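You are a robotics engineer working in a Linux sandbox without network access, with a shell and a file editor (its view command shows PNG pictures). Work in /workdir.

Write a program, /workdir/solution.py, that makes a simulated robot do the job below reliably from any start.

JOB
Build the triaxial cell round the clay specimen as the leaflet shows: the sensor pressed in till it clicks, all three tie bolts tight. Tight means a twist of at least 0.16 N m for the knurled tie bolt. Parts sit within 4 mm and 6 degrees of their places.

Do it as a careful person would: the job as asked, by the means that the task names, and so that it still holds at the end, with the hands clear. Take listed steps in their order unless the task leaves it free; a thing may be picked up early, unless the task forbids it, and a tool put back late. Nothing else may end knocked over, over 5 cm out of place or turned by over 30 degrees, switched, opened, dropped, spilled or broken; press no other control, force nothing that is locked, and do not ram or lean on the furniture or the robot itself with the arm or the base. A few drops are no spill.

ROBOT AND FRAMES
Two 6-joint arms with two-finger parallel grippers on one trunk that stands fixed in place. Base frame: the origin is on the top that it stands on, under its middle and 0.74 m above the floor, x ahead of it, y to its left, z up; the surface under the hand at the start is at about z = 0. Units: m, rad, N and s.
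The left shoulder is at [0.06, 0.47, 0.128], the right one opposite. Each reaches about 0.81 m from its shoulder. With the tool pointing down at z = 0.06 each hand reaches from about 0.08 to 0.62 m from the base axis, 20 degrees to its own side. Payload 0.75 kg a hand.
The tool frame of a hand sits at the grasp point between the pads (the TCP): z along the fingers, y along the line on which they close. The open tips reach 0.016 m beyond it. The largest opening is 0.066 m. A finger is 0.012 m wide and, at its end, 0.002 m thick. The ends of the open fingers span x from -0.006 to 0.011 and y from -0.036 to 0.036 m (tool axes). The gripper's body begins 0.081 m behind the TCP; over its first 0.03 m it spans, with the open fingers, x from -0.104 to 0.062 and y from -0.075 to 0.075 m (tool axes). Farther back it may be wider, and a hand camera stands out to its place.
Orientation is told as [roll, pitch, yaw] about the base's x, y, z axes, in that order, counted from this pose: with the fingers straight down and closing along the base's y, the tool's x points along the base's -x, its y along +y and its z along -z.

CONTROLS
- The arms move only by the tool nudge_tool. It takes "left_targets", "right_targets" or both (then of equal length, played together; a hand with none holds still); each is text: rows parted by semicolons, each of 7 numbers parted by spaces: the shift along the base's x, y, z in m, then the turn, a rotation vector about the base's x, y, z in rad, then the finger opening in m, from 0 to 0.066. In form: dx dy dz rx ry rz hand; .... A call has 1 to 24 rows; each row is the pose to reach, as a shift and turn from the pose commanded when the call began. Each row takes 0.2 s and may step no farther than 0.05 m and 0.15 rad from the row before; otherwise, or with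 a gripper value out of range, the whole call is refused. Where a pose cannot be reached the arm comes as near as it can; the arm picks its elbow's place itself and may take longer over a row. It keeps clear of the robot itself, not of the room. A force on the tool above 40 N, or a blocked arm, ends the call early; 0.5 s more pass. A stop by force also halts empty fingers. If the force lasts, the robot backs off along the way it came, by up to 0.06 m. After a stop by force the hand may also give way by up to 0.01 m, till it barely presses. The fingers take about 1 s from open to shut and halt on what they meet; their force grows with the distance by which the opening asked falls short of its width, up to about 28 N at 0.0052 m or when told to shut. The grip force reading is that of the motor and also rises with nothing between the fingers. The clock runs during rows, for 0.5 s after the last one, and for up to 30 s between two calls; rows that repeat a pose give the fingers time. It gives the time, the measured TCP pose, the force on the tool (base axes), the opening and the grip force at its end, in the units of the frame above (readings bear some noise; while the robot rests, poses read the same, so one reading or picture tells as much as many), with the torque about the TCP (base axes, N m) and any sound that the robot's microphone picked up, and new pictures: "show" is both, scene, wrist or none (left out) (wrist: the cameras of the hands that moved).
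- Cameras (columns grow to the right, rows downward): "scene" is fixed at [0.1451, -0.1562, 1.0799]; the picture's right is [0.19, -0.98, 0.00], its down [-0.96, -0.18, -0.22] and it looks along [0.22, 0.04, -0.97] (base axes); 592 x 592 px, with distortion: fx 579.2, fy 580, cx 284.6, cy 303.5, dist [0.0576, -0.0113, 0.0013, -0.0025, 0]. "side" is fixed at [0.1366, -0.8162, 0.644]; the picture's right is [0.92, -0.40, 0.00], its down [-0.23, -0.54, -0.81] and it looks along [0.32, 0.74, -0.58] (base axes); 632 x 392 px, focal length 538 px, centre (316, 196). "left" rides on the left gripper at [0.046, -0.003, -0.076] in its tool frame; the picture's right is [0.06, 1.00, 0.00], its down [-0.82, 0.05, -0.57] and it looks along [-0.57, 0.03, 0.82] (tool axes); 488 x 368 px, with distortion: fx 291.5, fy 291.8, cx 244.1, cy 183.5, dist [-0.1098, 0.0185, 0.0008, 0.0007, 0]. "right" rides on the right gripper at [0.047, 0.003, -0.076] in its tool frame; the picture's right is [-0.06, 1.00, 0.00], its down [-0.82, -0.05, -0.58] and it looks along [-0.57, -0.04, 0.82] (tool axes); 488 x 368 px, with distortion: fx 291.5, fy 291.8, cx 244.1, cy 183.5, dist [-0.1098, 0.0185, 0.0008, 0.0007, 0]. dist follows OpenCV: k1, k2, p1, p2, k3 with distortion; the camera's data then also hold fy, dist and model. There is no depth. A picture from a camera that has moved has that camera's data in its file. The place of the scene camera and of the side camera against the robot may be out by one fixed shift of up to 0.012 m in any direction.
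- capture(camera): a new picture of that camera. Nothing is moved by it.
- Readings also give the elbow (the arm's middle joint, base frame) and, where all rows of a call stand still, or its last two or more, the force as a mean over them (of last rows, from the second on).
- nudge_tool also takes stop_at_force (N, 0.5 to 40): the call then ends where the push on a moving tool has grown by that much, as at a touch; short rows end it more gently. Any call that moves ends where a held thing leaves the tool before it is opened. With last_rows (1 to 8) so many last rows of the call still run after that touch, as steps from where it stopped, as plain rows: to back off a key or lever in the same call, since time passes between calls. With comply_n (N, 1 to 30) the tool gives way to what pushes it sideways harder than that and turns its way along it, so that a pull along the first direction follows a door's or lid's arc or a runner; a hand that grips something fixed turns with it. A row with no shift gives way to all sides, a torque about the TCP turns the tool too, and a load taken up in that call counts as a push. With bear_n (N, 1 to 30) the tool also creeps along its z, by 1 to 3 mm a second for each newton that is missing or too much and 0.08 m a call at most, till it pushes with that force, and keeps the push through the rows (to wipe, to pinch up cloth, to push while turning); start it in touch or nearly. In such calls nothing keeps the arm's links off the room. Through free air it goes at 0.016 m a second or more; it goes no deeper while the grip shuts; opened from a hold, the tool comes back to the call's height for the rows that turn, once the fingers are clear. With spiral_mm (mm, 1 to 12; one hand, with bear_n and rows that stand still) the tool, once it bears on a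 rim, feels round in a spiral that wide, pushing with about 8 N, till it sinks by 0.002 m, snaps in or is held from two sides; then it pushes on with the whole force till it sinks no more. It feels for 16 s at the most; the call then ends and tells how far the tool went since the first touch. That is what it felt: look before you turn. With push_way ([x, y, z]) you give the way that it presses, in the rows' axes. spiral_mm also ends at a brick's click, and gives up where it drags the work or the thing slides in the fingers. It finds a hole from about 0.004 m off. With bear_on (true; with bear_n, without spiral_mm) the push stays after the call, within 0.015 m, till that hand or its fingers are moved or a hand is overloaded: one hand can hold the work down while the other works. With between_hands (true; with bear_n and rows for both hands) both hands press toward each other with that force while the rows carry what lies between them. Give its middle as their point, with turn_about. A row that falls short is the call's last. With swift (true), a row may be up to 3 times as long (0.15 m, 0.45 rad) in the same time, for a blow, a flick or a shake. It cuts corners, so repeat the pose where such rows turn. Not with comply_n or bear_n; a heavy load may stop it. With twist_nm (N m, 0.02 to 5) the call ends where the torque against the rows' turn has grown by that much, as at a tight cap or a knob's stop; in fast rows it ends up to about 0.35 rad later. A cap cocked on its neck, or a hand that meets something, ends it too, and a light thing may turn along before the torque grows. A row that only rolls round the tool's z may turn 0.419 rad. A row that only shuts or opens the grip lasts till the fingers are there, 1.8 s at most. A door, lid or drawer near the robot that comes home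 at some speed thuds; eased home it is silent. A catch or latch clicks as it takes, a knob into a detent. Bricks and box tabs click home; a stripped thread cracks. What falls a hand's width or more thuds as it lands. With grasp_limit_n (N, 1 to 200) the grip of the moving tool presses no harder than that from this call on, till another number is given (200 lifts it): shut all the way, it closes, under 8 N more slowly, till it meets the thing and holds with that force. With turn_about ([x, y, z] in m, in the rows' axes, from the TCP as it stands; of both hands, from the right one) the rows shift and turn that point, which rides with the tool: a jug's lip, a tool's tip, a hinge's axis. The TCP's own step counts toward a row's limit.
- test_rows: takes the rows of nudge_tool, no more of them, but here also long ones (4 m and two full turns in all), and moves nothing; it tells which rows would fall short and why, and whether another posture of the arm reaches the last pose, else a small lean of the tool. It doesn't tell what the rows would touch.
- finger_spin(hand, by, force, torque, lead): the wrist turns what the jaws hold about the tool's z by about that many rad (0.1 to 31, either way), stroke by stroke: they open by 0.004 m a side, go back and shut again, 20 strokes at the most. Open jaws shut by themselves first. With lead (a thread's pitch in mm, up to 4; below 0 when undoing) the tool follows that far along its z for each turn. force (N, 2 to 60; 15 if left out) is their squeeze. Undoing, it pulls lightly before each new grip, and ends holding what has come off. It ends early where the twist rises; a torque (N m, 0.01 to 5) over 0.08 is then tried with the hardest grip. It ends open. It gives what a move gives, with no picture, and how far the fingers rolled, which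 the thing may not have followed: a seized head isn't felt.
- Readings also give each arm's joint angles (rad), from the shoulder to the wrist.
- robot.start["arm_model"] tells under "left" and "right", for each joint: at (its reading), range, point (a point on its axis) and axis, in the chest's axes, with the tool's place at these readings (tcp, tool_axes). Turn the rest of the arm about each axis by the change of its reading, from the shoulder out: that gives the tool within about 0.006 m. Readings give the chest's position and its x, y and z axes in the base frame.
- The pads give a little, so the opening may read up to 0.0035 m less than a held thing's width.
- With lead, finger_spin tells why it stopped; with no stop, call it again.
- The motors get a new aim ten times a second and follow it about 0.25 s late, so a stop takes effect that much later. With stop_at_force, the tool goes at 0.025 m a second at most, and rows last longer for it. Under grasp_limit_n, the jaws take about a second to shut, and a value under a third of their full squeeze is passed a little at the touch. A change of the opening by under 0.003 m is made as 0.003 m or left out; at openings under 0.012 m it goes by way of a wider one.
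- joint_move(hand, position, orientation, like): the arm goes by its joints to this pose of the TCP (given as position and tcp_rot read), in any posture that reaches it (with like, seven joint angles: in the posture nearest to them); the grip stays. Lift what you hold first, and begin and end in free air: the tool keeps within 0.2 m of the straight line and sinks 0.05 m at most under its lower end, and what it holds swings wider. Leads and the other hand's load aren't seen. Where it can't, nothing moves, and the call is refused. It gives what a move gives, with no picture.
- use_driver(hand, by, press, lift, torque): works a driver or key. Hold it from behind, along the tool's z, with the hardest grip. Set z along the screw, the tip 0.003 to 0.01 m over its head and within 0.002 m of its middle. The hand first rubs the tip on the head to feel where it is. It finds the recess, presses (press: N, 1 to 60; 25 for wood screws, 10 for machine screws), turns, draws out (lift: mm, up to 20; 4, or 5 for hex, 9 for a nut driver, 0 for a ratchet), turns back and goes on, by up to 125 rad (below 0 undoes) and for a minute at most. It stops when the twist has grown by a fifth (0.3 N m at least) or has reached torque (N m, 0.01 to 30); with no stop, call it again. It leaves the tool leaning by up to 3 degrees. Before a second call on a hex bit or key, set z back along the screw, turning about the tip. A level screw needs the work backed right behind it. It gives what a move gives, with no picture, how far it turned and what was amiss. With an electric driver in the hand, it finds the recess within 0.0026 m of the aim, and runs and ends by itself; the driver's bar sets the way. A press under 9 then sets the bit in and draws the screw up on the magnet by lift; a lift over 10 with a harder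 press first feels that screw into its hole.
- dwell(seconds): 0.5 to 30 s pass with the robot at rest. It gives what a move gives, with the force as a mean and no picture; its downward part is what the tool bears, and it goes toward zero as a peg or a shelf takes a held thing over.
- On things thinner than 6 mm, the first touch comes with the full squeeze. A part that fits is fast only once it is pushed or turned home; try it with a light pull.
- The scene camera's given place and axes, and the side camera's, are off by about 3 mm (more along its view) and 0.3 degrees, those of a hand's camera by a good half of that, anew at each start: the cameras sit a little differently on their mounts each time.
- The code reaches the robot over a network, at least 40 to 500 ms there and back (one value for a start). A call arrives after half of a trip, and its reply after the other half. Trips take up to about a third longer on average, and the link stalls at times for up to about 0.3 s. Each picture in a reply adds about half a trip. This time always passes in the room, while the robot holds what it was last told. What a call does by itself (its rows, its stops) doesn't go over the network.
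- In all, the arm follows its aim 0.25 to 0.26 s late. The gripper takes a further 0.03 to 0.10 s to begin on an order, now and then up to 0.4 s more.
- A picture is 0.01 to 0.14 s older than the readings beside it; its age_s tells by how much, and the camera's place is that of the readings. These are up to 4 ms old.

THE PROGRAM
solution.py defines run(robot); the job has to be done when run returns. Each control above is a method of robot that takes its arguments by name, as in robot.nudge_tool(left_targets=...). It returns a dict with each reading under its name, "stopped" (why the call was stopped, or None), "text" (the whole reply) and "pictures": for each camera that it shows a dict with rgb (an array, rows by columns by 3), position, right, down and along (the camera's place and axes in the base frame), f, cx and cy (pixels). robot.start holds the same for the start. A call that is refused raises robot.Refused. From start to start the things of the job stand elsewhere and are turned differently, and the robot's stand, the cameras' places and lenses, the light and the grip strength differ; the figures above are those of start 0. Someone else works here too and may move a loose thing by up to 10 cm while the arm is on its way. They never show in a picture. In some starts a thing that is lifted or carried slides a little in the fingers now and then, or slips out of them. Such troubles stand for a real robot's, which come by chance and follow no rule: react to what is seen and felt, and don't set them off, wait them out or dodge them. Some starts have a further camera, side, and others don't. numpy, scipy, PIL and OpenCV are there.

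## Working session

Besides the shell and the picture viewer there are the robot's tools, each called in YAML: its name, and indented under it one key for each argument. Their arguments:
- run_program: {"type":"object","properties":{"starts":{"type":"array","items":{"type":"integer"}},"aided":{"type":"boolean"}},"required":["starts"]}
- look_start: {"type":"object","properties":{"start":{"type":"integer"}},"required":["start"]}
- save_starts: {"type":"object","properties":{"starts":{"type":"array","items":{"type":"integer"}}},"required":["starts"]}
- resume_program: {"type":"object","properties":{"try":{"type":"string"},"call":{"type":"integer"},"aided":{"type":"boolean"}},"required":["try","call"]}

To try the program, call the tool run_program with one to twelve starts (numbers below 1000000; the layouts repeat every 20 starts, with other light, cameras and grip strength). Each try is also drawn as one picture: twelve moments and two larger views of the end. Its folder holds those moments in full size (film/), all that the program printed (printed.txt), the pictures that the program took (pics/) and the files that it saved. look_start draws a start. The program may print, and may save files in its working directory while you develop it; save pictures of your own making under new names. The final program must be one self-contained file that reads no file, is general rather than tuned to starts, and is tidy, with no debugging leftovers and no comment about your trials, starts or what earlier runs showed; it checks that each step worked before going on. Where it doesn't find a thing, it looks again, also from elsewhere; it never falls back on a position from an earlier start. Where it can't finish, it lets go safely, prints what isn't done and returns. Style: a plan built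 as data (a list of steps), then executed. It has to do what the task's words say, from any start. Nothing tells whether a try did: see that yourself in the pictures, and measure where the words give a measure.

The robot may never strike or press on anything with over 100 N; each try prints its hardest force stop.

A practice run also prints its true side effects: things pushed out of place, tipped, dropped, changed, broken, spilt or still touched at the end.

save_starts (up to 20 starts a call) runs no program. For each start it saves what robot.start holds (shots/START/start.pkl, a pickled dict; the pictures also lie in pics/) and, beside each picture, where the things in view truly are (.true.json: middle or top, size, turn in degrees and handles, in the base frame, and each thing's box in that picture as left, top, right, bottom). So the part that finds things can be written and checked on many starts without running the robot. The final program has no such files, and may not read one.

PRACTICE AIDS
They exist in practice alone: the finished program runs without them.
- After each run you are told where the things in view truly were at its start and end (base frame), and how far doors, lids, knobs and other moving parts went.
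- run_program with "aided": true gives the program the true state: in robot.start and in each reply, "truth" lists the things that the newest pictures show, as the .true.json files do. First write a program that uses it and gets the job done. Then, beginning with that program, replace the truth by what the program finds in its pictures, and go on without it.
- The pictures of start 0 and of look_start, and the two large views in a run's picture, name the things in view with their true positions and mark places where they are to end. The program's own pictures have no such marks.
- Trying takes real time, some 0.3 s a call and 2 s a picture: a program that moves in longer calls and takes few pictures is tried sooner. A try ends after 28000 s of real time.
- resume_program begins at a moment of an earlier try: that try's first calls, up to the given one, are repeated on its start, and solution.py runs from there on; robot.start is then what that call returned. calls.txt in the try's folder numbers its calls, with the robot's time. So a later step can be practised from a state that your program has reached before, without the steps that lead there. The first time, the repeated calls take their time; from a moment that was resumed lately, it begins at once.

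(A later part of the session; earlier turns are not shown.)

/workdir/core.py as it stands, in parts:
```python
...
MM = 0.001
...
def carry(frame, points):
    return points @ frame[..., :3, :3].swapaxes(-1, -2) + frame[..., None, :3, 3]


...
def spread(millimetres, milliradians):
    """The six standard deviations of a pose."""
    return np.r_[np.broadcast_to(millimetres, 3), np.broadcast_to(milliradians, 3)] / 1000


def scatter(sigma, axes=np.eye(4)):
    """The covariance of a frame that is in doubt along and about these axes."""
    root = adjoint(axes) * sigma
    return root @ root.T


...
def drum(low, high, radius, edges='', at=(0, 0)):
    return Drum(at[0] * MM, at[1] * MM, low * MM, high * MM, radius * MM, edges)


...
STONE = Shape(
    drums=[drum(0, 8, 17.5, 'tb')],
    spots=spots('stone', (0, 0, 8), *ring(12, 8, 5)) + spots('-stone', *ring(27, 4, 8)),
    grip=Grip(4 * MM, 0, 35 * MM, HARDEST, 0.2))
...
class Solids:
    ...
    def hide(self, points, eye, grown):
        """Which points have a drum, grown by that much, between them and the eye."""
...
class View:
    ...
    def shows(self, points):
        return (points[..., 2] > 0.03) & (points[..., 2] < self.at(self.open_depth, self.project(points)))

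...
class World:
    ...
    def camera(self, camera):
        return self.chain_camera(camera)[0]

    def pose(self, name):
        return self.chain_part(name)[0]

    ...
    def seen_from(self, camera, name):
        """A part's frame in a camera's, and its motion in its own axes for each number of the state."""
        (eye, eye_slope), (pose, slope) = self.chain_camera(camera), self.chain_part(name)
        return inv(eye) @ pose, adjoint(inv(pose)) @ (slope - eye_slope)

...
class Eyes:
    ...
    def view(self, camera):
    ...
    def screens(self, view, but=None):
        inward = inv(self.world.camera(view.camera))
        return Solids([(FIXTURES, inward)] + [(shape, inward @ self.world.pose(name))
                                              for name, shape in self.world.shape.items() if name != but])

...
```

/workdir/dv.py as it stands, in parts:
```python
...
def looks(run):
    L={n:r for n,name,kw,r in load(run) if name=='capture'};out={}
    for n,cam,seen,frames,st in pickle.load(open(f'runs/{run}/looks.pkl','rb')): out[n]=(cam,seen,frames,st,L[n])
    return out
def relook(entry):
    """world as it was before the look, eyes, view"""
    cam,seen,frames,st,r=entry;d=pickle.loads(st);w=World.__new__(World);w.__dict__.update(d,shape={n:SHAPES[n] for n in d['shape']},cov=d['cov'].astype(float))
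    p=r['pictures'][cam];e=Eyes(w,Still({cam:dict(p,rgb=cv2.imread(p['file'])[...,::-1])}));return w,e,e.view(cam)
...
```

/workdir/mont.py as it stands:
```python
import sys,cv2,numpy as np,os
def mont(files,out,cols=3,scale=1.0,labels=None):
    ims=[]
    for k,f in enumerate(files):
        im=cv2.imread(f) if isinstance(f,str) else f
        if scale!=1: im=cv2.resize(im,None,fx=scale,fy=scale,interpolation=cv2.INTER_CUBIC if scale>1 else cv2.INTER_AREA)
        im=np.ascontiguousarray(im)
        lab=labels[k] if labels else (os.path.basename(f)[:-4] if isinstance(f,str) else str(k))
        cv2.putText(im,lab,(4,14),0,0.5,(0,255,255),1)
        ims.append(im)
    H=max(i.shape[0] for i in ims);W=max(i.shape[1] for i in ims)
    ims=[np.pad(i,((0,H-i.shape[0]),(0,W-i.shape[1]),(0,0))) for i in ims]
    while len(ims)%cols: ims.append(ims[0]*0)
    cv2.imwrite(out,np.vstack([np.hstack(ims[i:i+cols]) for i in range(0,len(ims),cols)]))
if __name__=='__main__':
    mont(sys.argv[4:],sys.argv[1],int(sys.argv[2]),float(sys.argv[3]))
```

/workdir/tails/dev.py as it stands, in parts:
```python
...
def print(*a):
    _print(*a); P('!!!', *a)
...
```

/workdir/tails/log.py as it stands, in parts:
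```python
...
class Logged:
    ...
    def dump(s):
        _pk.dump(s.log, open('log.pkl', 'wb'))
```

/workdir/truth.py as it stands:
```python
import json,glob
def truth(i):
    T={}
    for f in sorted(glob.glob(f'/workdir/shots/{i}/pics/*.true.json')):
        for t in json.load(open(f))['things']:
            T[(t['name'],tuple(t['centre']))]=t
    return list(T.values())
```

View /workdir/v/a.png

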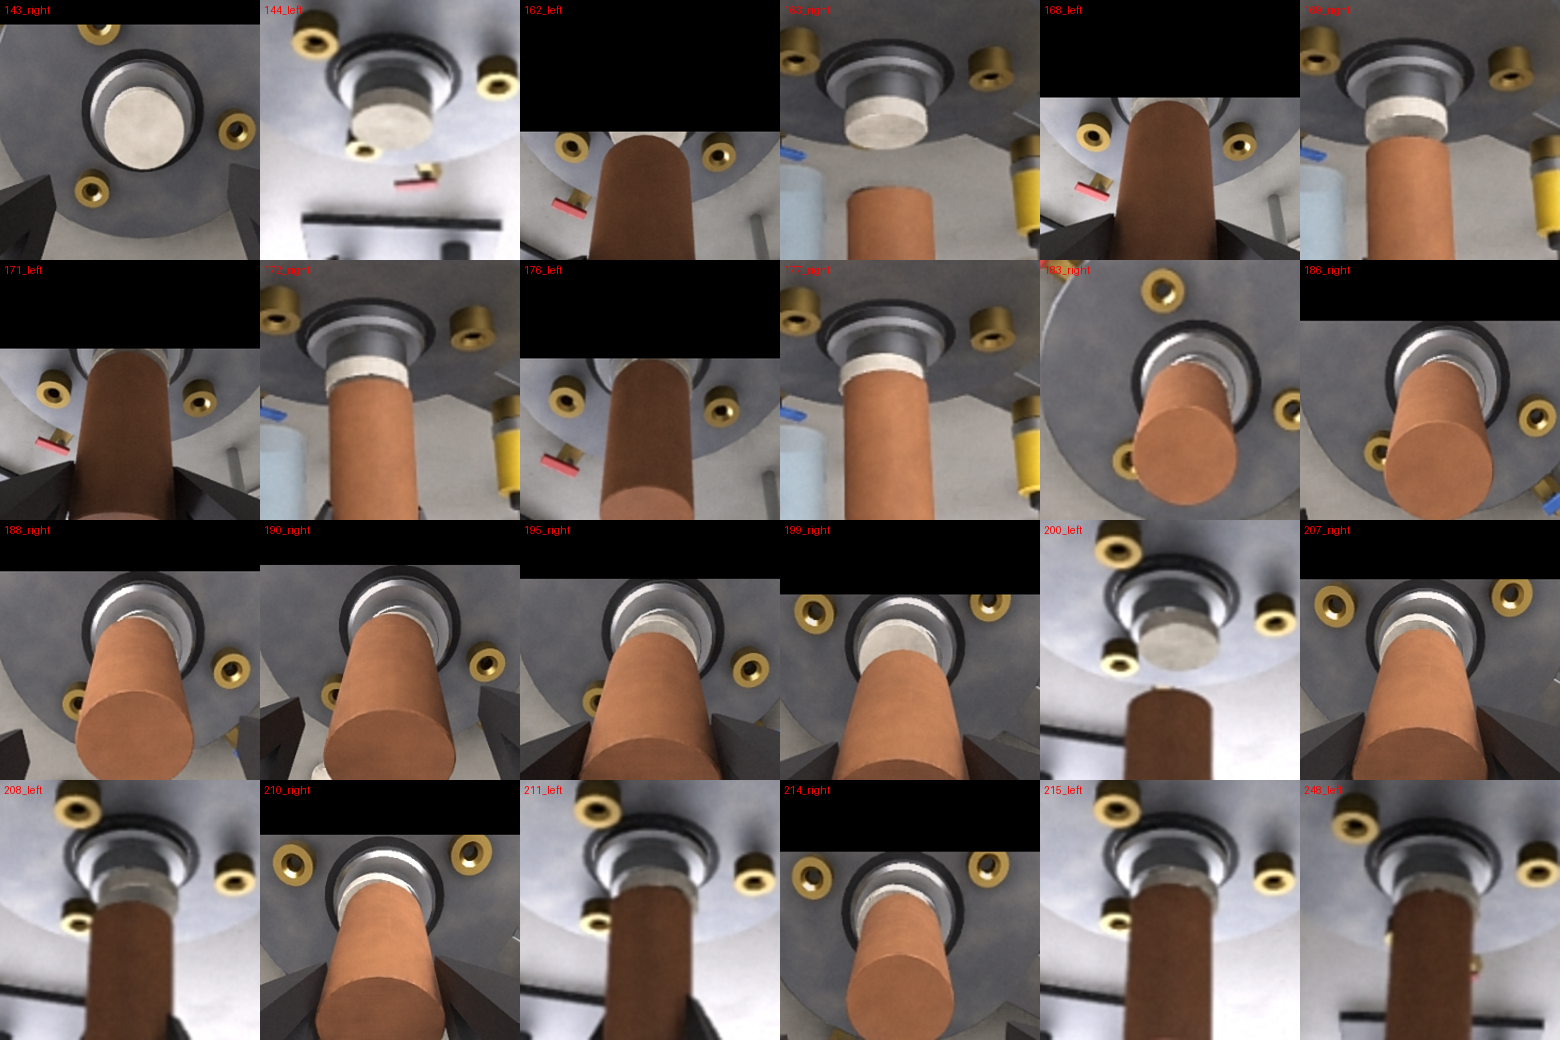

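```bash
cd /workdir && sed -n 95,259p src/c_view.py; cat dv.py | head -60; cat sub.py; ls runs/034_start*/ | head -30; ls runs/*/looks.pkl | cut -d/ -f2 | cut -d_ -f1 | uniq -c
```

```text
    def resolves(self, points):
        """From afar a hand's camera looks too flatly over the table to be trusted."""
        return norm(points, axis=-1) < (0.58 if self.camera in HANDS else np.inf)

    @cached_property
    def colours(self):
        return np.log(cv2.GaussianBlur(np.float32(self.rgb), (0, 0), 0.9) + 4) @ TO_RATIOS.T

    def likeness(self, colour, pixels):
        """From 0 to 1, how much these pixels have a colour, or with a minus sign before its name, have it not."""
        mean, sigma = COLOURS[colour.lstrip('-')]
        clipped = TO_RATIOS @ np.minimum(inv(TO_RATIOS) @ (self.table + mean), WHITE)
        like = np.exp(-(((self.at(self.colours, pixels) - clipped) / sigma) ** 2).sum(-1) / 4)
        return 1 - like if colour[0] == '-' else like

    @cached_property
    def edge_maps(self):
        """How strongly each pixel lies on an edge that faces each of some directions."""
        across, down = cv2.Sobel(self.contrast, -1, 1, 0) / 8, cv2.Sobel(self.contrast, -1, 0, 1) / 8
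        xx, xy, yy = (across * across).sum(-1), (across * down).sum(-1), (down * down).sum(-1)
        strengths = np.array([np.sqrt(np.abs(c * c * xx + 2 * c * s * xy + s * s * yy))
                              for c, s, _ in ring(1, 0, 2 * DIRECTIONS)[:DIRECTIONS].astype(np.float32)])
        strengths = np.clip(strengths - 0.75 * np.roll(strengths, DIRECTIONS // 2, 0) - 0.5, 0, 7) / 7
        return np.uint8([255 * cv2.GaussianBlur(strength, (0, 0), 1.0) for strength in strengths])

    def best_shift(self, pixels, normals, reach):
        """The shift in the picture that lays an outline best on edges, and its score."""
        if len(pixels) > 150:
            keep = np.linspace(0, len(pixels) - 1, 150).astype(int)
            pixels, normals = pixels[keep], normals[keep]
        steps = np.arange(-reach, reach + 1, 1 + reach // 25)
        facing = np.round(bearing(normals) * DIRECTIONS / np.pi).astype(int) % DIRECTIONS
        columns, rows = (np.clip(pixels[:, k, None] + steps + 0.5, 0, self.size[k] - 1).astype(int) for k in (0, 1))
        scores = self.edge_maps[facing[:, None, None], rows[:, :, None], columns[:, None, :]].mean(0) / 255
        scores *= 1 - 0.1 * (steps[:, None] ** 2 + steps ** 2) / reach ** 2
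        row, column = np.unravel_index(scores.argmax(), scores.shape)
        return scores.max(), steps[[column, row]]

    def nearest_edges(self, pixels, normals, reach):
        """Along each normal, the offset of the likeliest edge and its strength."""
        steps = np.arange(-reach - 1, reach + 1.1, 0.5)
        profile = 0
        for aside in (-1, 0, 1):
            grid = (pixels + aside * normals[:, ::-1] * [1, -1])[:, None] + steps[:, None] * normals[:, None]
            profile = profile + cv2.remap(self.contrast, grid.astype(np.float32), None, cv2.INTER_LINEAR,
                                          borderMode=cv2.BORDER_REPLICATE) / 3
        slope = norm(profile[:, 2:] - profile[:, :-2], axis=-1)
        before, here, after, steps = slope[:, :-2], slope[:, 1:-1], slope[:, 2:], steps[2:-2]
        merit = np.where((here > before) & (here >= after), np.sqrt(here) * np.exp(-(steps / reach) ** 2), 0)
        best = np.arange(len(pixels)), merit.argmax(1)
        bend = np.minimum(before[best] - 2 * here[best] + after[best], -1e-6)
        offset = np.clip(0.25 * (before[best] - after[best]) / bend, -0.5, 0.5)
        return steps[best[1]] + offset, np.where(merit[best] > 0, here[best], 0)


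# ---------------------------------------------------------------- fitting a shape to a picture

Fit = namedtuple('Fit', 'frame weight pull support colour count')
NUDGES = np.array([exp6(step) for step in np.eye(6) * 1e-5])
FAINTEST_EDGE, EDGE_BIAS, SHAPE_ERROR = 2.5, 0.2, 0.12 * MM


class Fitter:
    """Lays a shape on a picture. Frames are the shape's in the camera's; the screens may hide parts of it."""

    def __init__(self, view, shape, screens):
        self.view, self.shape, self.screens = view, shape, screens
        self.itself = Solids([(shape, np.eye(4))])

    def unscreened(self, frame, points):
        points = carry(frame, points)
        return self.view.shows(points) & ~self.screens.hide(points, np.zeros(3), 1.5 * MM)

    def visible(self, frame):
        eye = inv(frame)[:3, 3]
        edges = outline(self.shape, eye, self.view.focal[0])
        keep = self.unscreened(frame, edges.points) & ~self.itself.hide(edges.points, eye, -0.2 * MM)
        return Outline(*(array[keep] for array in edges))

    def drawn(self, frame, edges):
        """Pixels and normals of an outline, and how its pixels move with each of the six numbers of the pose."""
        pixels = self.view.project(carry(frame, edges.points))
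        along = self.view.project(carry(frame, edges.points + 1e-4 * edges.tangents)) - pixels
        normals = along[:, ::-1] * [1, -1] / (norm(along, axis=1, keepdims=True) + 1e-12)
        motion = (self.view.project(carry(frame @ NUDGES, edges.points)) - pixels) / 1e-5
        return pixels, normals, np.moveaxis(motion, 0, -1)

    def rough(self, frame, edges, cov):
        """Searches the poses that the covariance allows: shifts in the picture, and the two chief changes of form."""
        pixels, normals, motion = self.drawn(frame, edges)
        root = np.linalg.cholesky(cov)
        reach = int(np.clip(3 * norm(motion.mean(0) @ root, 2), 3, 70))
        form = np.einsum('ni,nij->nj', normals, motion - motion.mean(0)) @ root
        grids = []
        for mode in np.linalg.svd(form, full_matrices=False)[2][:2]:
            steps = min(int(np.percentile(np.abs(form @ mode), 92) + 0.3), 4)
            grids.append([2.3 * k / (steps + 0.3) * root @ mode for k in range(-steps, steps + 1)])
        best = -1, pixels
        for first, second in itertools.product(*grids):
            tried = self.view.project(carry(frame @ exp6(first + second), edges.points))
            tried += pixels.mean(0) - tried.mean(0)
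            score, offset = self.view.best_shift(tried, normals, reach)
            score *= 1 - 0.015 * norm(np.linalg.solve(root, first + second)) ** 2
            if score > best[0]:
                best = score, tried + offset
        return best[1]

    def fit(self, guess, cov):
        """The pose that the edges and the guess give, with what the edges alone tell of it; None if out of sight."""
        frame, edges = guess, self.visible(guess)
        if len(edges.points) < 14:
            return None
        prior, targets = inv(cov), self.rough(guess, edges, cov)
        for reach in (0, 0, 4, 3, 2, 2):
            if reach in (4, 3):
                edges = self.visible(frame)
                if len(edges.points) < 14:
                    return None
            pixels, normals, motion = self.drawn(frame, edges)
            swell = (self.view.project(carry(frame, edges.points + 1e-5 * edges.outward)) - pixels) / 1e-5
            slopes = np.einsum('ni,nij->nj', normals, np.dstack([motion, swell]))
            if reach:
                offsets, strengths = self.view.nearest_edges(pixels, normals, reach)
                trust = np.clip((strengths - FAINTEST_EDGE) / 6, 0, 1)
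            else:
                offsets, trust = ((targets - pixels) * normals).sum(1), np.full(len(pixels), 0.25)
            step = np.zeros(7)
            for _ in range(4):
                weights = trust / (1 + ((offsets - slopes @ step) / (0.3 * reach or 50)) ** 2)
                weights *= 4 * min(1, 30 / (weights.sum() + 1e-9))
                told = slopes.T @ (slopes * weights[:, None]) + np.diag([0] * 6 + [(0.25 * MM) ** -2])
                pull = slopes.T @ (weights * offsets)
                step = np.linalg.solve(told + np.pad(prior, (0, 1)), pull - np.r_[prior @ log6(inv(guess) @ frame), 0])
            frame = frame @ exp6(step[:6])
        weight = told[:6, :6] - np.outer(told[6, :6], told[6, :6]) / told[6, 6]
        middle = edges.points.mean(0)
        pixel = norm(carry(frame, middle)) / self.view.focal[0]
        bias = np.hypot(EDGE_BIAS * pixel, SHAPE_ERROR)
        common = scatter(np.repeat([bias, bias / edges.points.std(0).max()], 3), shift(middle))
        soften = inv(np.eye(6) + weight @ common)
        on_edge = (np.abs(offsets - slopes @ step) < max(0.9, 0.35 * MM / pixel)) & (strengths > FAINTEST_EDGE + 1)
        pull = soften @ (pull - told @ step)[:6]
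        return Fit(frame, soften @ weight, pull, on_edge.mean(), self.colour(frame), len(pixels))

    def better_turn(self, frame):
        """For a round shape with slots, the turn about its axis that lays them clearly better on edges, or else 0."""
        edges = self.visible(frame)
        slots = Outline(*(array[~edges.outward.any(1)] for array in edges))

        def score(angle):
            return self.view.best_shift(*self.drawn(frame @ rigid(turn(Z, angle)), slots)[:2], 1)[0]

        if len(slots.points) < 20 or score(0) > 0.5:
            return 0
        best = max(np.arange(-0.25, 0.25, 0.01), key=score)
        return best if score(best) > max(score(0) + 0.2, 0.5) else 0

    def colour(self, frame):
        """How well the spots of the shape that are in sight have their colours."""
        own = [spot for spot in self.shape.spots if spot.colour[0] != '-']
        seen = self.unscreened(frame, np.reshape([spot.point for spot in own], (-1, 3)))
        likes = [self.view.likeness(spot.colour, self.view.project(carry(frame, spot.point)[0]))
                 for spot in itertools.compress(own, seen)]
        return np.mean(likes) if likes else 0.5
"""offline helpers"""
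import os;os.environ['OPENBLAS_NUM_THREADS']='1'
from core import *
import core,pickle,time,json,glob
from mont import mont
from truth import truth
np.set_printoptions(precision=1,suppress=True,linewidth=200)
NM={'triaxial cell base':'base','porous stone':'stone','clay specimen':'clay','loading cap':'cap','clear tube':'tube','head plate':'head','loading ram':'ram','pressure sensor':'sensor','knurled tie bolt':'bolt','bolt rack':'rack','leaflet':'leaflet'}
def true_poses(Tr):
    out={};cnt={}
    for t in Tr:
        if t['name'] not in NM: continue
        k=NM[t['name']];R=turn(Z,np.radians(t['yaw']));p=np.array(t['centre'],float)
        if k=='sensor': R=R@turn(X,np.pi/2)
        else: p[2]=t['foot_top_z'][0]
        if k=='base': p=p+R@[0,.0265,0]
        if k=='rack': p=p+R@[0,.042,0]
        if k=='leaflet': p=p+R@[0,-.0965,0]
        if k in('stone','bolt'): cnt[k]=cnt.get(k,0)+1;k+=' %d'%cnt[k]
        out[k]=rigid(R,p)
    return out
def err(name,pose,TP):
    c=[(norm((pose-M)[:2,3]),M) for k,M in TP.items() if k.split()[0]==name.split()[0]]
    if not c: return np.full(4,np.nan)
    M=min(c,key=lambda c:c[0])[1];s=SHAPES[name].symmetry
    yaw=wrap(bearing(pose[:3,2])-bearing(M[:3,2])) if name=='sensor' else wrap(bearing(pose[:3,0])-bearing(M[:3,0]),2*np.pi/s) if s else 0
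    return np.r_[(pose-M)[:3,3]*1000,np.degrees(yaw)]
def draw(view,world,sc=1,eyes=None):
    im=cv2.resize(view.rgb[...,::-1].astype(np.uint8),None,fx=sc,fy=sc,interpolation=cv2.INTER_CUBIC);e=eyes or Eyes(world,None)
    for n in world.shape:
        fr=world.seen_from(view.camera,n)[0];o=Fitter(view,world.shape[n],e.screens(view,n)).visible(fr)
        col={True:(0,255,0),False:(0,0,255),None:(255,0,255)}[getattr(view,'seen',{}).get(n,True)]
        for u in view.project(carry(fr,o.points)): cv2.circle(im,tuple(np.round(((u+.5)*sc-.5)*16).astype(int)),10,col,-1,cv2.LINE_AA,4)
    return im
class Still:
    def __init__(s,pics): s.pics=pics
    def picture(s,c): return s.pics[c]
def load(run):
    L=pickle.load(open(f'runs/{run}/log.pkl','rb'));files=sorted(glob.glob(f'runs/{run}/pics/*.png'),key=lambda f:int(f.split('/')[-1].split('_')[0]));files=[f for f in files if '/000_' not in f];k=0
    for n,name,kw,r in L:
        if name=='capture': r['pictures'][kw['camera']]['file']=files[k];assert kw['camera'] in files[k];k+=1
    return L
class Replay(Arms):
    """steps through a log up to each next capture"""
    def __init__(s,run):
        s.L=load(run);s.start=s.reply=s.L[0][3];s.world=World(s.start);s.robot=s;s.k=0
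    def next(s):
        while s.k+1<len(s.L):
            s.k+=1;n,name,kw,r=s.L[s.k]
            if name=='capture': return kw['camera']
            if 'left_position' in r: s.take_in(r)
    def capture(s,camera):
        r=s.L[s.k][3];p=r['pictures'][camera];return {'pictures':{camera:dict(p,rgb=cv2.imread(p['file'])[...,::-1])}}
SW=[r.split('/')[1] for r in sorted(glob.glob('runs/01[01]_*'))]
def rel(w,TP,thr=1.2):
    N=[n for n in w.shape if n not in SCENERY];E=np.array([err(n,w.pose(n),TP) for n in N]);P=np.array([w.pose(n)[:2,3]*1000 for n in N]);ok=np.isfinite(E[:,0])&(norm(E[:,:2]-np.nanmedian(E[:,:2],0),axis=1)<12)
    A=np.zeros((len(N),2,3));A[:,0,0]=A[:,1,1]=1;A[:,0,2]=-P[:,1];A[:,1,2]=P[:,0];x=np.linalg.lstsq(A[ok].reshape(-1,3),E[ok,:2].ravel(),rcond=None)[0];R=E[:,:2]-A@x
    return 'rms %.2f '%np.sqrt((R[ok]**2).mean())+' '.join('%s(%.0f %.0f)'%(n,*r) for n,r in zip(N,R) if not norm(r)<thr*1.4)+' yaw '+' '.join('%s %.1f'%(n[:2],e[3]-np.degrees(x[2])) for n,e in zip(N,E) if n in('base','head','sensor'))
def looks(run):
    L={n:r for n,name,kw,r in load(run) if name=='capture'};out={}
def sub(f,a,b,n=1):
    f='/workdir/src/'+f if not f.startswith('/') else f
    s=open(f).read();assert s.count(a)==n,(f,a,s.count(a));open(f,'w').write(s.replace(a,b))
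def cut(f,a,b,new):
    """replace from a up to (not including) b"""
    f='/workdir/src/'+f if not f.startswith('/') else f
    s=open(f).read();assert s.count(a)==1,(f,a,s.count(a));i=s.index(a);j=s.index(b,i) if b else len(s);open(f,'w').write(s[:i]+new+s[j:])
runs/034_start524/:
calls.txt
dev.txt
film
film.png
log.pkl
looks.pkl
pics
printed.txt
solution.py
state_131.pkl
state_216.pkl
state_244.pkl
state_281.pkl
state_46.pkl
state_80.pkl

runs/034_start600/:
calls.txt
dev.txt
film
film.png
log.pkl
looks.pkl
pics
printed.txt
solution.py
state_127.pkl
state_179.pkl
state_214.pkl
      1 012
      1 013
      1 014
      1 016
      1 017
      1 018
      1 019
      1 020
      4 021
     11 022
     12 023
      1 024
     12 025
     12 026
     12 027
     12 028
      1 029
     10 030
     12 031
      8 032
     12 034
```

```bash
cd /workdir && sed -n 60,120p dv.py; sed -n 1,94p src/c_view.py; grep -n "STEP 2" -A32 runs/034_start524/dev.txt | cut -c1-160
```

```text
    L={n:r for n,name,kw,r in load(run) if name=='capture'};out={}
    for n,cam,seen,frames,st in pickle.load(open(f'runs/{run}/looks.pkl','rb')): out[n]=(cam,seen,frames,st,L[n])
    return out
def relook(entry):
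    """world as it was before the look, eyes, view"""
    cam,seen,frames,st,r=entry;d=pickle.loads(st);w=World.__new__(World);w.__dict__.update(d,shape={n:SHAPES[n] for n in d['shape']},cov=d['cov'].astype(float))
    p=r['pictures'][cam];e=Eyes(w,Still({cam:dict(p,rgb=cv2.imread(p['file'])[...,::-1])}));return w,e,e.view(cam)
def show(run,ns,cols=3,sc=1.3,crop=None,raw=False,redo=False,out='v/a.png'):
    K=looks(run);ims=[];ns=[n for n in ns if n in K]
    for n in ns:
        cam,seen,frames,st,r=K[n];w,e,v=relook(K[n])
        if redo: v=e.look(cam);frames={k:w.seen_from(cam,k)[0] for k in w.shape};seen=v.seen
        im=cv2.resize(v.rgb[...,::-1].astype(np.uint8),None,fx=sc,fy=sc,interpolation=cv2.INTER_CUBIC)
        for k,fr in frames.items():
            if raw or k not in w.shape or k in SCENERY: continue
            o=Fitter(v,SHAPES[k],e.screens(v,k)).visible(fr);col={True:(0,255,0),False:(0,0,255),None:(255,0,255)}[seen.get(k)]
            for u in v.project(carry(fr,o.points)): cv2.circle(im,tuple(np.round(((u+.5)*sc-.5)*16).astype(int)),9,col,-1,cv2.LINE_AA,4)
        if crop:
            k,z,size=crop;u=v.project(carry(frames[k],np.array([z if np.ndim(z) else [0,0,z]])*MM))[0];im=cv2.getRectSubPix(im,(int(size*sc),)*2,tuple(map(float,(u+.5)*sc-.5)))
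        ims.append(im)
    mont(ims,out,cols,1,[f'{n} {K[n][0]}' for n in ns])
def moves(run,state=None):
    """per nudge: hand, q before, commanded angles of each row, q after, kwargs, reply"""
    L=pickle.load(open(f'runs/{run}/log.pkl','rb'));last=L[0][3];cmd={h:read_tool(last,h) for h in HANDS};out=[]
    if state: cmd=pickle.load(open('runs/'+state,'rb'))[2]['command']
    ang=lambda r,h:read_angles(r,h,[read_tool(r,h)])
    for n,name,kw,r in L[1:]:
        if 'left_position' not in r: continue
        if name=='joint_move': cmd[kw['hand']]=read_tool({'x_position':kw['position'],'x_tcp_rot':kw['orientation']},'x')
        if name=='nudge_tool':
            h='left' if 'left_targets' in kw else 'right';R=np.array([x.split() for x in kw[h+'_targets'].split(';')],float)
            F=rigid(Rotation.from_rotvec(R[:,3:6]).as_matrix()@cmd[h][:3,:3],cmd[h][:3,3]+R[:,:3]);cmd[h]=F[-1]
            if r['stopped'] or 'out of reach' in r['text']: cmd[h]=read_tool(r,h)
            out.append((n,h,ang(last,h),inverse(shift(-SHOULDER[h])@F),ang(r,h),kw,r))
        last=r
    return out


# ---------------------------------------------------------------- pictures

# Mean and spread of log(red / green), log(blue / green) and log(green), all against the table's.
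COLOURS = {
    'red': ((0.65, -0.03, -0.52), (0.16, 0.10, 0.35)),
    'clay': ((0.38, -0.31, -0.50), (0.09, 0.12, 0.40)),
    'brass': ((0.16, -0.48, -0.18), (0.08, 0.18, 0.40)),
    'yellow': ((0.10, -0.85, 0.15), (0.09, 0.30, 0.26)),
    'stone': ((0.01, -0.02, 0.30), (0.04, 0.06, 0.11)),
    'black': ((-0.01, 0.06, -0.92), (0.06, 0.09, 0.28)),
    'iron': ((-0.03, 0.08, -0.42), (0.045, 0.06, 0.24)),
    'steel': ((-0.02, 0.06, -0.06), (0.035, 0.035, 0.30)),
    'shaft': ((-0.01, 0.0, -0.50), (0.045, 0.06, 0.20)),
    'glass': ((-0.09, 0.06, -0.05), (0.05, 0.04, 0.20)),
    'paper': ((0.01, 0.0, 0.18), (0.04, 0.05, 0.14)),
}
TO_RATIOS, WHITE = np.array([[1, -1, 0], [0, -1, 1], [0, 1, 0]], np.float32), np.log(255 + 4)
TO_CONTRAST = np.array([[1 / 3, 1 / 3, 1 / 3], [1.22, -1.22, 0], [0.71, 0.71, -1.41]], np.float32)
DIRECTIONS = 8
GLEAM = 0.55        # half the angle that the pale stripe spans on a polished rod
CLOSE_UP = 0.25     # from nearer than this, the rod's own sides show
Outline = namedtuple('Outline', 'points tangents outward')


def outline(shape, eye, focal):
    """Points on the edges of a shape as seen from the eye, about three pixels apart."""
    def count(length, at, least, most):
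        return int(np.clip(length * focal / norm(eye - at) / 3, least, most))

    pieces = []
    for x, y, low, high, radius, edges in shape.drums:
        axis = np.array([x, y, 0])
        facing, distance = bearing(eye - axis), norm((eye - axis)[:2])
        for letter, height in (('t', high), ('b', low)):
            if letter in edges:
                out = ring(1, 0, count(2 * np.pi * radius, axis + height * Z, 10, 90), facing + 0.05)
                pieces.append((axis + height * Z + radius * out, np.cross(Z, out), out))
        if {'s', 'g'} & set(edges) and distance > 1.3 * radius:
            middle, half = facing, np.arccos(radius / distance)
            if 'g' in edges and norm(eye) > CLOSE_UP:
                middle, half = np.pi + wrap(facing - np.pi) / 2, GLEAM
            number = count((high - low) * distance / norm(eye - axis - high * Z), axis + high * Z, 2, 30)
            heights = low + (high - low) * (np.arange(number) + 0.7) / (number + 0.4)
            for side in (-1, 1):
                out = np.tile(level(middle + side * half), (number, 1))
                pieces.append((axis + heights[:, None] * Z + radius * out, np.tile(Z, (number, 1)), out))
    for start, end in shape.lines:
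        number = count(norm(end - start), start, 2, 25)
        points = start + (np.arange(number)[:, None] + 1) / (number + 1) * (end - start)
        pieces.append((points, np.tile((end - start) / norm(end - start), (number, 1)), 0 * points))
    return Outline(*map(np.vstack, zip(*pieces)))


class View:
    """One picture: its lens, its edges and colours, and where the robot is in the way."""

    def __init__(self, camera, picture):
        self.camera, self.rgb = camera, np.array(picture['rgb'], np.uint8)
        self.focal = np.array([picture['f'], picture.get('fy', picture['f'])])
        self.centre = np.array([picture['cx'], picture['cy']])
        self.distortion = picture.get('dist', np.zeros(5))
        self.contrast = cv2.GaussianBlur(np.float32(self.rgb), (0, 0), 0.6) @ TO_CONTRAST.T
        self.size = np.array(self.rgb.shape[1::-1])
        self.open_depth = np.pad(np.full(self.size[::-1] - 6, 9, np.float32), 3)
        self.table, self.angles, self.seen = np.zeros(3), None, {}

    def project(self, points):
        """The pixels of points given in the camera's frame."""
        depth = np.maximum(points[..., 2], 1e-3)
        x, y = np.clip(points[..., 0] / depth, -2, 2), np.clip(points[..., 1] / depth, -2, 2)
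        k1, k2, p1, p2, k3 = self.distortion
        square = x * x + y * y
        scale = 1 + square * (k1 + square * (k2 + square * k3))
        return np.stack([x * scale + 2 * p1 * x * y + p2 * (square + 2 * x * x),
                         y * scale + 2 * p2 * x * y + p1 * (square + 2 * y * y)], -1) * self.focal + self.centre

    def at(self, image, pixels):
        column, row = np.moveaxis(np.clip(pixels + 0.5, 0, self.size - 1).astype(int), -1, 0)
        return image[row, column]

    def block_out(self, centres, radii, margin):
        """Marks what a group of balls, given in the camera's frame, hides."""
        points = (centres[:, None] + radii[:, None, None] * ring(1, 0, 8)).reshape(-1, 3)
        points = points[np.abs(points[:, :2]).max(1) < 2 * (points[:, 2] - 0.004)]
        if len(points) > 2:
            mask = np.zeros(self.open_depth.shape, np.uint8)
            hull = cv2.convexHull(self.project(points).round().astype(np.int32))
            cv2.polylines(cv2.fillConvexPoly(mask, hull, 1), [hull], True, 1, 2 * margin + 1)
            np.minimum(self.open_depth, points[:, 2].min() - radii.max(), out=self.open_depth, where=mask > 0)

    def shows(self, points):
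        return (points[..., 2] > 0.03) & (points[..., 2] < self.at(self.open_depth, self.project(points)))
141:STEP 2 stack clay call 131 cpu 43 mem 269
142-  132 look scene ok: be hd sr cp te b1 b2 b3  
143-TAKE clay left cost 0.9 o57 [20.5 30. ]
144-  133 move l 15 rows t=292 miss [-1.2  0.8 -1.4] 
145-  134 look left ok: cy  
146-  135 move l 4 rows t=295 miss [1.4 0.2 2.1] 
147-  136 look left ok: cy  
148-  137 move l 1 rows t=298 miss [-0.5  0.1 -0.2] 
149-  138 move l 4 rows t=300 miss [0.2 0.6 0.2] tz 0.05 
150-  139 look left ok: cy  
151-  140 grip l 0 -> 34.7 3.9 
152-  141 move l 5 rows t=307 miss [ 0.6 -0.3 -0.5] tz -0.10 
153-  142 look left ok: cy  
154-     offset clay [127.4 311.5   0. ] lean 0.1 
155-     in hand vs plan [-2.   0.5 -0.9  3.1  9.2  0.9]
156-  143 move r 15 rows t=312 miss [-0.2  0.   2.4] 
157-  144 move l 16 rows t=317 miss [1.1 0.1 1.4] 
158-  145 look left ok: be cy s2 rm  
159-  146 look right ok: be cy sr s1 s2 te rm  
160-     offset clay [ 1.1 -0.6 32.4] lean 0.4 
161-  147 move l 3 rows t=321 miss [ 0.9  0.2 -1.8] 
162-  148 look left ok: be cy s2 rm  
163-  149 look right ok: be cy sr s1 s2 te rm  
164-     offset clay [ 0.8  0.5 16.5] lean 0.2 
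165-  150 move l 2 rows t=324 miss [-0.1 -1.3  1.1] 
166-  151 move l 1 rows t=326 miss [ 0.5 -0.7  0.6] 
167-  152 look left ok: be cy s2 rm  
168-  153 look right ok: be cy sr s2 te rm  
169-     offset clay [ 0.4 -1.   8.8] lean 0.3 
170-     LOWER
171-  154 move l 2 rows t=329 miss [-1.3  1.1 -0.3] tz -0.04 
172-  155 look left ok: be cy s2 rm  
173-  156 look right ok: be cy sr s2 te rm  
```

```bash
cd /workdir && cat > t44.py <<'E'
"""fit the covered stone after the part on it is let go"""
from dv import *
import sys,re
from multiprocessing import Pool
COV=STONE._replace(drums=[drum(0,8,17.5,'bs')])
class F2(Fitter):
    def unscreened(s,frame,points):
        points=carry(frame,points)
        return s.view.shows(points)&~s.screens.hide(points,np.zeros(3),-2.5*MM)
def one(run):
    out=[]
    try: K=looks(run)
    except Exception as e: return out
    txt=open(f'runs/{run}/dev.txt').read()
    for blk in txt.split('STEP ')[1:]:
        head=blk.split('call')[0].split()
        if head[1]!='stack' or head[2] not in('clay','cap') or 'LOWER' not in blk: continue
        name={'clay':'stone 1','cap':'stone 2'}[head[2]]
        post=blk.split('LOWER')[-1].partition(' grip ')[2]
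        ns=[int(x) for x in re.findall(r'(\d+) look (?:left|right)',post)][:2]
        res=[]
        for n in ns:
            w,e,v=relook(K[n]);g,slope=w.seen_from(v.camera,name);eye=inv(g)[:3,3];el=np.degrees(np.arcsin(eye[2]/norm(eye)))
            cov=slope@w.cov@slope.T+scatter(spread([2,2,0.1],1))
            fit=F2(v,COV,e.screens(v,name)).fit(g,cov)
            if not fit: res.append((n,el,None));continue
            B=inv(w.pose('base'))@w.camera(v.camera)
            post_cov=inv(inv(cov)+fit.weight)
            res.append((n,el,dict(before=(B@g)[:2,3]*1e3,after=(B@fit.frame)[:2,3]*1e3,sup=fit.support,cnt=fit.count,sig=np.sqrt(np.linalg.eigvalsh(post_cov[:2,:2]))*1e3,d=norm(eye),frame=fit.frame)))
        out.append((run,name,res))
    return out
if __name__=='__main__':
    runs=[r.split('/')[1] for p in sys.argv[1:] for r in sorted(glob.glob(f'runs/{p}_*'))]
    with Pool(6) as p: R=sum(p.map(one,runs),[])
    pickle.dump(R,open('cov.pkl','wb'))
    for run,name,res in R:
        print(run,name,*[f"| {n} el{el:.0f} "+('-' if not r else f"d{r['d']:.2f} {r['before']}->{r['after']} s{r['sup']:.2f} n{r['cnt']} {r['sig']}") for n,el,r in res])
E
nproc; time python3 t44.py 034 031 032
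```

```text
2
034_start524 stone 1 | 214 el71 d0.22 [-0.1  0.6]->[ 0.6 -0.3] s0.88 n26 [0.3 0.3] | 215 el36 d0.31 [-0.1  0.6]->[-0.   0.2] s0.86 n22 [0.4 0.8]
034_start524 stone 2 | 275 el85 - | 276 el28 d0.20 [0.6 0.3]->[1.3 0.2] s0.94 n34 [0.2 0.9]
034_start600 stone 1 | 177 el44 - | 178 el28 d0.20 [-0.4 -1.1]->[-0.9 -1.6] s0.94 n34 [0.2 0.8]
034_start600 stone 2 | 262 el35 d0.17 [ 0.4 -0.1]->[0.7 0.1] s0.89 n38 [0.2 0.8] | 263 el27 d0.20 [ 0.4 -0.1]->[-0.3  0.2] s0.97 n34 [0.3 0.9]
034_start604 stone 1 | 141 el56 d0.21 [-0.8 -0.2]->[4.9 3.7] s0.83 n29 [0.3 0.5] | 142 el26 d0.25 [-0.8 -0.2]->[-0.8 -0.8] s1.00 n26 [0.3 0.9]
034_start604 stone 2 | 211 el85 - | 212 el28 d0.20 [0.4 0.3]->[0.3 0.3] s0.94 n34 [0.3 0.9]
034_start615 stone 1 | 156 el74 d0.22 [ 0.2 -0.8]->[2.3 1.4] s1.00 n26 [0.3 0.3] | 157 el26 d0.25 [ 0.2 -0.8]->[ 0.2 -0.3] s1.00 n26 [0.3 0.9]
034_start615 stone 2 | 218 el68 d0.18 [0.4 1.2]->[1.5 2.3] s0.94 n32 [0.2 0.3] | 219 el26 d0.25 [0.4 1.2]->[0.2 1.1] s0.96 n26 [0.3 0.9]
034_start620 stone 1 | 169 el43 - | 170 el35 d0.25 [-0.8  0.8]->[-0.4  1.4] s0.96 n26 [0.3 0.7]
034_start620 stone 2 | 245 el32 d0.17 [ 0.4 -0.3]->[-0.  0.] s0.85 n40 [0.2 0.9] | 246 el28 d0.20 [ 0.4 -0.3]->[ 0.2 -0.2] s0.88 n34 [0.3 0.9]
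034_start621 stone 1 | 190 el67 d0.21 [0.7 0. ]->[-1.7  2. ] s0.96 n28 [0.3 0.4] | 191 el27 d0.25 [0.7 0. ]->[-0.8 -0.8] s0.92 n26 [0.3 0.9]
034_start621 stone 2 | 260 el48 d0.18 [-0.9 -0.2]->[-0.4 -0.4] s0.92 n36 [0.2 0.5] | 261 el37 d0.25 [-0.9 -0.2]->[-0.6 -0.5] s0.96 n26 [0.3 0.7]
034_start622 stone 1 | 155 el67 d0.22 [-0.3  0.2]->[ 0.  -0.2] s0.96 n28 [0.3 0.4] | 156 el28 d0.25 [-0.3  0.2]->[-0.3  0.3] s0.96 n26 [0.3 0.9]
034_start622 stone 2 | 238 el49 d0.18 [ 0.4 -0.2]->[ 0.2 -0.2] s0.92 n36 [0.2 0.5] | 239 el37 -
034_start624 stone 1 | 147 el57 - | 148 el26 d0.25 [-0.3 -0.1]->[-0.3 -0.4] s1.00 n26 [0.3 0.9]
034_start624 stone 2 | 213 el85 - | 214 el28 d0.20 [-1.3 -0.1]->[-0.7  0. ] s0.94 n34 [0.2 0.8]
034_start626 stone 1 | 195 el57 - | 196 el27 d0.25 [1.2 0.5]->[1. 1.] s0.96 n26 [0.3 0.9]
034_start626 stone 2 | 261 el46 d0.17 [ 0.1 -0.3]->[ 0.3 -1.3] s0.86 n36 [0.2 0.6] | 262 el36 d0.25 [ 0.1 -0.3]->[ 0.6 -0.9] s0.92 n26 [0.3 0.7]
034_start639 stone 1 | 187 el56 - | 188 el27 d0.25 [0.4 0. ]->[0.6 0.4] s1.00 n26 [0.3 0.9]
034_start639 stone 2 | 257 el46 d0.18 [-0.3  0.1]->[-1.1  0.6] s0.92 n36 [0.2 0.6] | 258 el37 d0.25 [-0.3  0. ]->[-0.3  0.6] s0.92 n26 [0.3 0.7]
034_start640 stone 1 | 167 el45 - | 168 el27 d0.20 [-0.2  0.1]->[-0.4  0.5] s1.00 n34 [0.2 0.8]
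034_start640 stone 2 | 240 el31 d0.17 [-0.9 -0.7]->[-1.2 -0.5] s0.88 n40 [0.2 0.9] | 241 el27 d0.20 [-0.9 -0.7]->[-1.4 -0.2] s0.97 n33 [0.3 0.9]
034_start644 stone 1 | 141 el56 - | 142 el36 d0.25 [0.3 0.3]->[0.1 0.2] s1.00 n26 [0.3 0.7]
034_start644 stone 2 | 211 el86 - | 212 el28 d0.20 [-0.3 -0. ]->[ 0.4 -0. ] s0.82 n34 [0.2 0.9]
031_start500 stone 1 | 142 el45 - | 143 el36 d0.25 [0.5 0.1]->[0.2 0.1] s0.92 n26 [0.3 0.7]
031_start500 stone 2 | 227 el34 d0.18 [ 0.1 -0.4]->[-0.1 -0.3] s0.92 n36 [0.2 0.8] | 228 el27 d0.20 [ 0.1 -0.4]->[-0.5 -0.3] s1.00 n34 [0.3 0.9]
031_start501 stone 1 | 185 el62 d0.22 [ 0.2 -0.1]->[-3.3  2.9] s1.00 n21 [0.2 0.4] | 186 el27 d0.25 [ 0.2 -0.1]->[-0.5 -0.3] s0.88 n26 [0.3 0.9]
031_start501 stone 2 | 254 el48 d0.18 [-0.1 -0.4]->[-0.4  0. ] s0.86 n36 [0.2 0.6] | 255 el37 d0.25 [-0.1 -0.4]->[ 0.4 -0.2] s0.88 n26 [0.3 0.7]
031_start502 stone 1 | 145 el67 d0.22 [-0.2  0.6]->[-2.1  2.4] s1.00 n28 [0.3 0.4] | 146 el27 d0.25 [-0.2  0.6]->[-0.2  1. ] s0.85 n26 [0.3 0.9]
031_start502 stone 2 | 221 el48 d0.18 [0.2 0.8]->[-0.4  1.5] s0.94 n36 [0.2 0.6] | 222 el28 d0.25 [0.2 0.8]->[-0.2  1.2] s1.00 n26 [0.3 0.9]
031_start503 stone 1 | 178 el56 - | 179 el26 d0.25 [-0.  -0.1]->[0.4 0.3] s1.00 n26 [0.3 0.9]
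031_start503 stone 2 | 250 el55 d0.18 [-0.6  0. ]->[-0.8  0.5] s0.91 n34 [0.2 0.5] | 251 el26 d0.31 [-0.6  0. ]->[-0.4  0.1] s0.91 n22 [0.4 1.1]
031_start505 stone 1 | 191 el61 d0.21 [0.5 0.7]->[3.7 2.5] s1.00 n28 [0.3 0.4] | 192 el27 d0.25 [0.5 0.7]->[0.3 0.4] s0.96 n26 [0.3 0.9]
031_start505 stone 2 | 271 el77 d0.17 [-0.2  0.6]->[2.8 1.8] s0.79 n19 [0.2 0.4] | 272 el27 d0.25 [-0.2  0.6]->[0.9 2.6] s0.96 n26 [0.3 1. ]
031_start506 stone 1 | 186 el56 - | 187 el27 d0.25 [ 0.7 -1. ]->[ 0.6 -0.8] s1.00 n26 [0.3 0.9]
031_start506 stone 2 | 249 el47 d0.17 [0.1 0.9]->[ 3.2 -5.1] s0.65 n20 [0.2 0.7] | 250 el36 -
031_start508 stone 1 | 169 el66 d0.21 [0.3 1. ]->[-1.1  2.5] s0.93 n28 [0.3 0.4] | 170 el28 d0.25 [0.3 1. ]->[-0.1  0.6] s1.00 n26 [0.3 0.9]
031_start508 stone 2 | 250 el85 - | 251 el28 d0.20 [0.4 0.4]->[-0.2  0.1] s0.94 n34 [0.2 0.9]
031_start509 stone 1 | 151 el56 d0.21 [-0.6  0.4]->[4.6 2.4] s0.93 n29 [0.3 0.5] | 152 el26 d0.25 [-0.6  0.4]->[-0.3  0.8] s1.00 n26 [0.3 0.9]
031_start509 stone 2 | 216 el67 d0.18 [ 0.5 -0.2]->[ 0.3 -0. ] s0.94 n32 [0.2 0.3] | 217 el36 d0.25 [ 0.5 -0.2]->[ 0.4 -0.3] s0.96 n26 [0.3 0.8]
031_start513 stone 1 | 199 el72 d0.22 [-0.9  1.3]->[-2.4  1.9] s1.00 n26 [0.3 0.3] | 200 el26 d0.25 [-0.9  1.3]->[-0.4  1.8] s0.81 n26 [0.3 0.9]
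031_start513 stone 2 | 271 el61 d0.18 [-0.7  1.2]->[3.  2.8] s1.00 n19 [0.2 0.5] | 272 el37 d0.25 [-0.7  1.2]->[-0.7  1.6] s0.92 n26 [0.3 0.7]
031_start514 stone 1 | 149 el68 d0.22 [-0.2  0. ]->[-3.2 -0.2] s1.00 n28 [0.3 0.4] | 150 el26 d0.25 [-0.2  0.1]->[-0.1 -0.1] s1.00 n26 [0.3 0.9]
031_start514 stone 2 | 215 el68 d0.18 [-0.9 -0.2]->[-0.5 -0.4] s0.90 n31 [0.2 0.3] | 216 el37 d0.25 [-0.9 -0.2]->[-0.5 -1. ] s0.96 n26 [0.3 0.7]
031_start517 stone 1 | 162 el72 d0.22 [ 0.3 -1.2]->[-0.3  0.4] s0.88 n26 [0.3 0.3] | 163 el27 d0.31 [ 0.3 -1.2]->[-0.4 -0.7] s0.86 n22 [0.3 1. ]
031_start517 stone 2 | 224 el60 d0.18 [-0.9 -1.1]->[-1.1 -1.1] s0.88 n32 [0.2 0.4] | 225 el37 d0.25 [-0.9 -1.1]->[-0.8 -0.8] s0.92 n26 [0.3 0.8]
031_start519 stone 1 | 196 el56 - | 197 el27 d0.25 [-0.6 -0.4]->[-0.1 -0.2] s0.96 n26 [0.3 0.9]
031_start519 stone 2 | 269 el48 d0.18 [-0.3  0.4]->[-0.1  0.8] s0.89 n36 [0.2 0.5] | 270 el37 d0.25 [-0.3  0.4]->[-0.3  0.6] s0.92 n26 [0.3 0.7]
032_start520 stone 1 | 171 el45 - | 172 el27 d0.20 [-0.5 -0.5]->[-1.3 -1.1] s1.00 n34 [0.2 0.9]
032_start520 stone 2 | 260 el32 d0.18 [0.1 0.8]->[0.  0.4] s0.92 n36 [0.2 0.9] | 261 el27 d0.20 [0.1 0.8]->[-0.1  0.5] s0.97 n34 [0.2 0.9]
032_start522 stone 1 | 146 el67 d0.22 [-0.4  0.5]->[-1.6  3. ] s1.00 n28 [0.3 0.4] | 147 el27 d0.25 [-0.4  0.5]->[-0.2  0.6] s0.85 n26 [0.3 0.9]
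032_start522 stone 2 | 233 el40 d0.18 [-0.4  0.2]->[ 0.3 -0.1] s0.94 n36 [0.2 0.7] | 234 el36 d0.25 [-0.4  0.2]->[-0.   1.2] s0.96 n26 [0.3 0.8]
032_start523 stone 1 | 208 el32 - | 209 el37 d0.20 [-0.3  0.5]->[-0.6  0.7] s0.91 n34 [0.2 0.7]
032_start523 stone 2 | 270 el54 d0.18 [-0.3  0.8]->[-0.3  0.6] s0.88 n34 [0.2 0.5] | 271 el26 d0.31 [-0.3  0.8]->[0.1 1.3] s0.91 n22 [0.3 1. ]
032_start524 stone 1 | 142 el56 d0.21 [-0.3 -0.2]->[4.2 3. ] s0.86 n29 [0.3 0.5] | 143 el26 d0.25 [-0.3 -0.2]->[-0.6 -0.3] s1.00 n26 [0.3 0.9]
032_start524 stone 2 | 238 el83 d0.18 [-0.1  1.2]->[-0.3 -0.3] s1.00 n16 [0.3 0.5] | 239 el27 d0.25 [-0.1  1.2]->[-2.2  2.8] s0.88 n26 [0.3 0.9]
032_start529 stone 1 | 152 el56 d0.21 [ 0.4 -0.2]->[4.3 2.1] s1.00 n18 [0.2 0.5] | 153 el26 d0.25 [ 0.4 -0.2]->[ 0.5 -0.3] s0.96 n26 [0.3 0.9]
032_start529 stone 2 | 219 el69 d0.18 [0.1 1.5]->[-0.2  1.7] s0.91 n32 [0.3 0.3] | 220 el27 d0.25 [0.  1.5]->[0.8 1.1] s0.92 n26 [0.3 0.9]
032_start532 stone 1 | 147 el67 d0.22 [-0.   0.6]->[-2.6  1.8] s1.00 n28 [0.3 0.4] | 148 el27 d0.25 [-0.   0.6]->[-0.8  0.3] s0.77 n26 [0.3 0.9]
032_start532 stone 2 | 210 el69 d0.18 [-0.8  0.4]->[-0.4  0.7] s0.88 n32 [0.2 0.3] | 211 el27 d0.25 [-0.8  0.4]->[-0.7  0.3] s0.88 n26 [0.3 1. ]
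032_start535 stone 1 | 159 el73 d0.22 [-0.3 -0.7]->[-0.7  0.7] s0.92 n26 [0.3 0.3] | 160 el26 d0.25 [-0.3 -0.7]->[-0.3 -0.2] s0.96 n26 [0.3 0.9]
032_start535 stone 2 | 241 el69 d0.18 [ 0.3 -0.2]->[3.2 0.5] s0.95 n19 [0.2 0.4] | 242 el27 d0.25 [ 0.3 -0.2]->[0.3 0. ] s0.92 n26 [0.3 1. ]
032_start539 stone 1 | 184 el55 d0.21 [-0.2 -0.1]->[4.2 3.8] s0.96 n28 [0.3 0.5] | 185 el26 d0.25 [-0.2 -0.1]->[-0.2  0.2] s1.00 n26 [0.3 0.9]
032_start539 stone 2 | 250 el48 d0.18 [1.3 0.4]->[0.7 0.4] s1.00 n36 [0.2 0.5] | 251 el37 -
real	0m4.908s
user	0m7.198s
sys	0m1.155s
```

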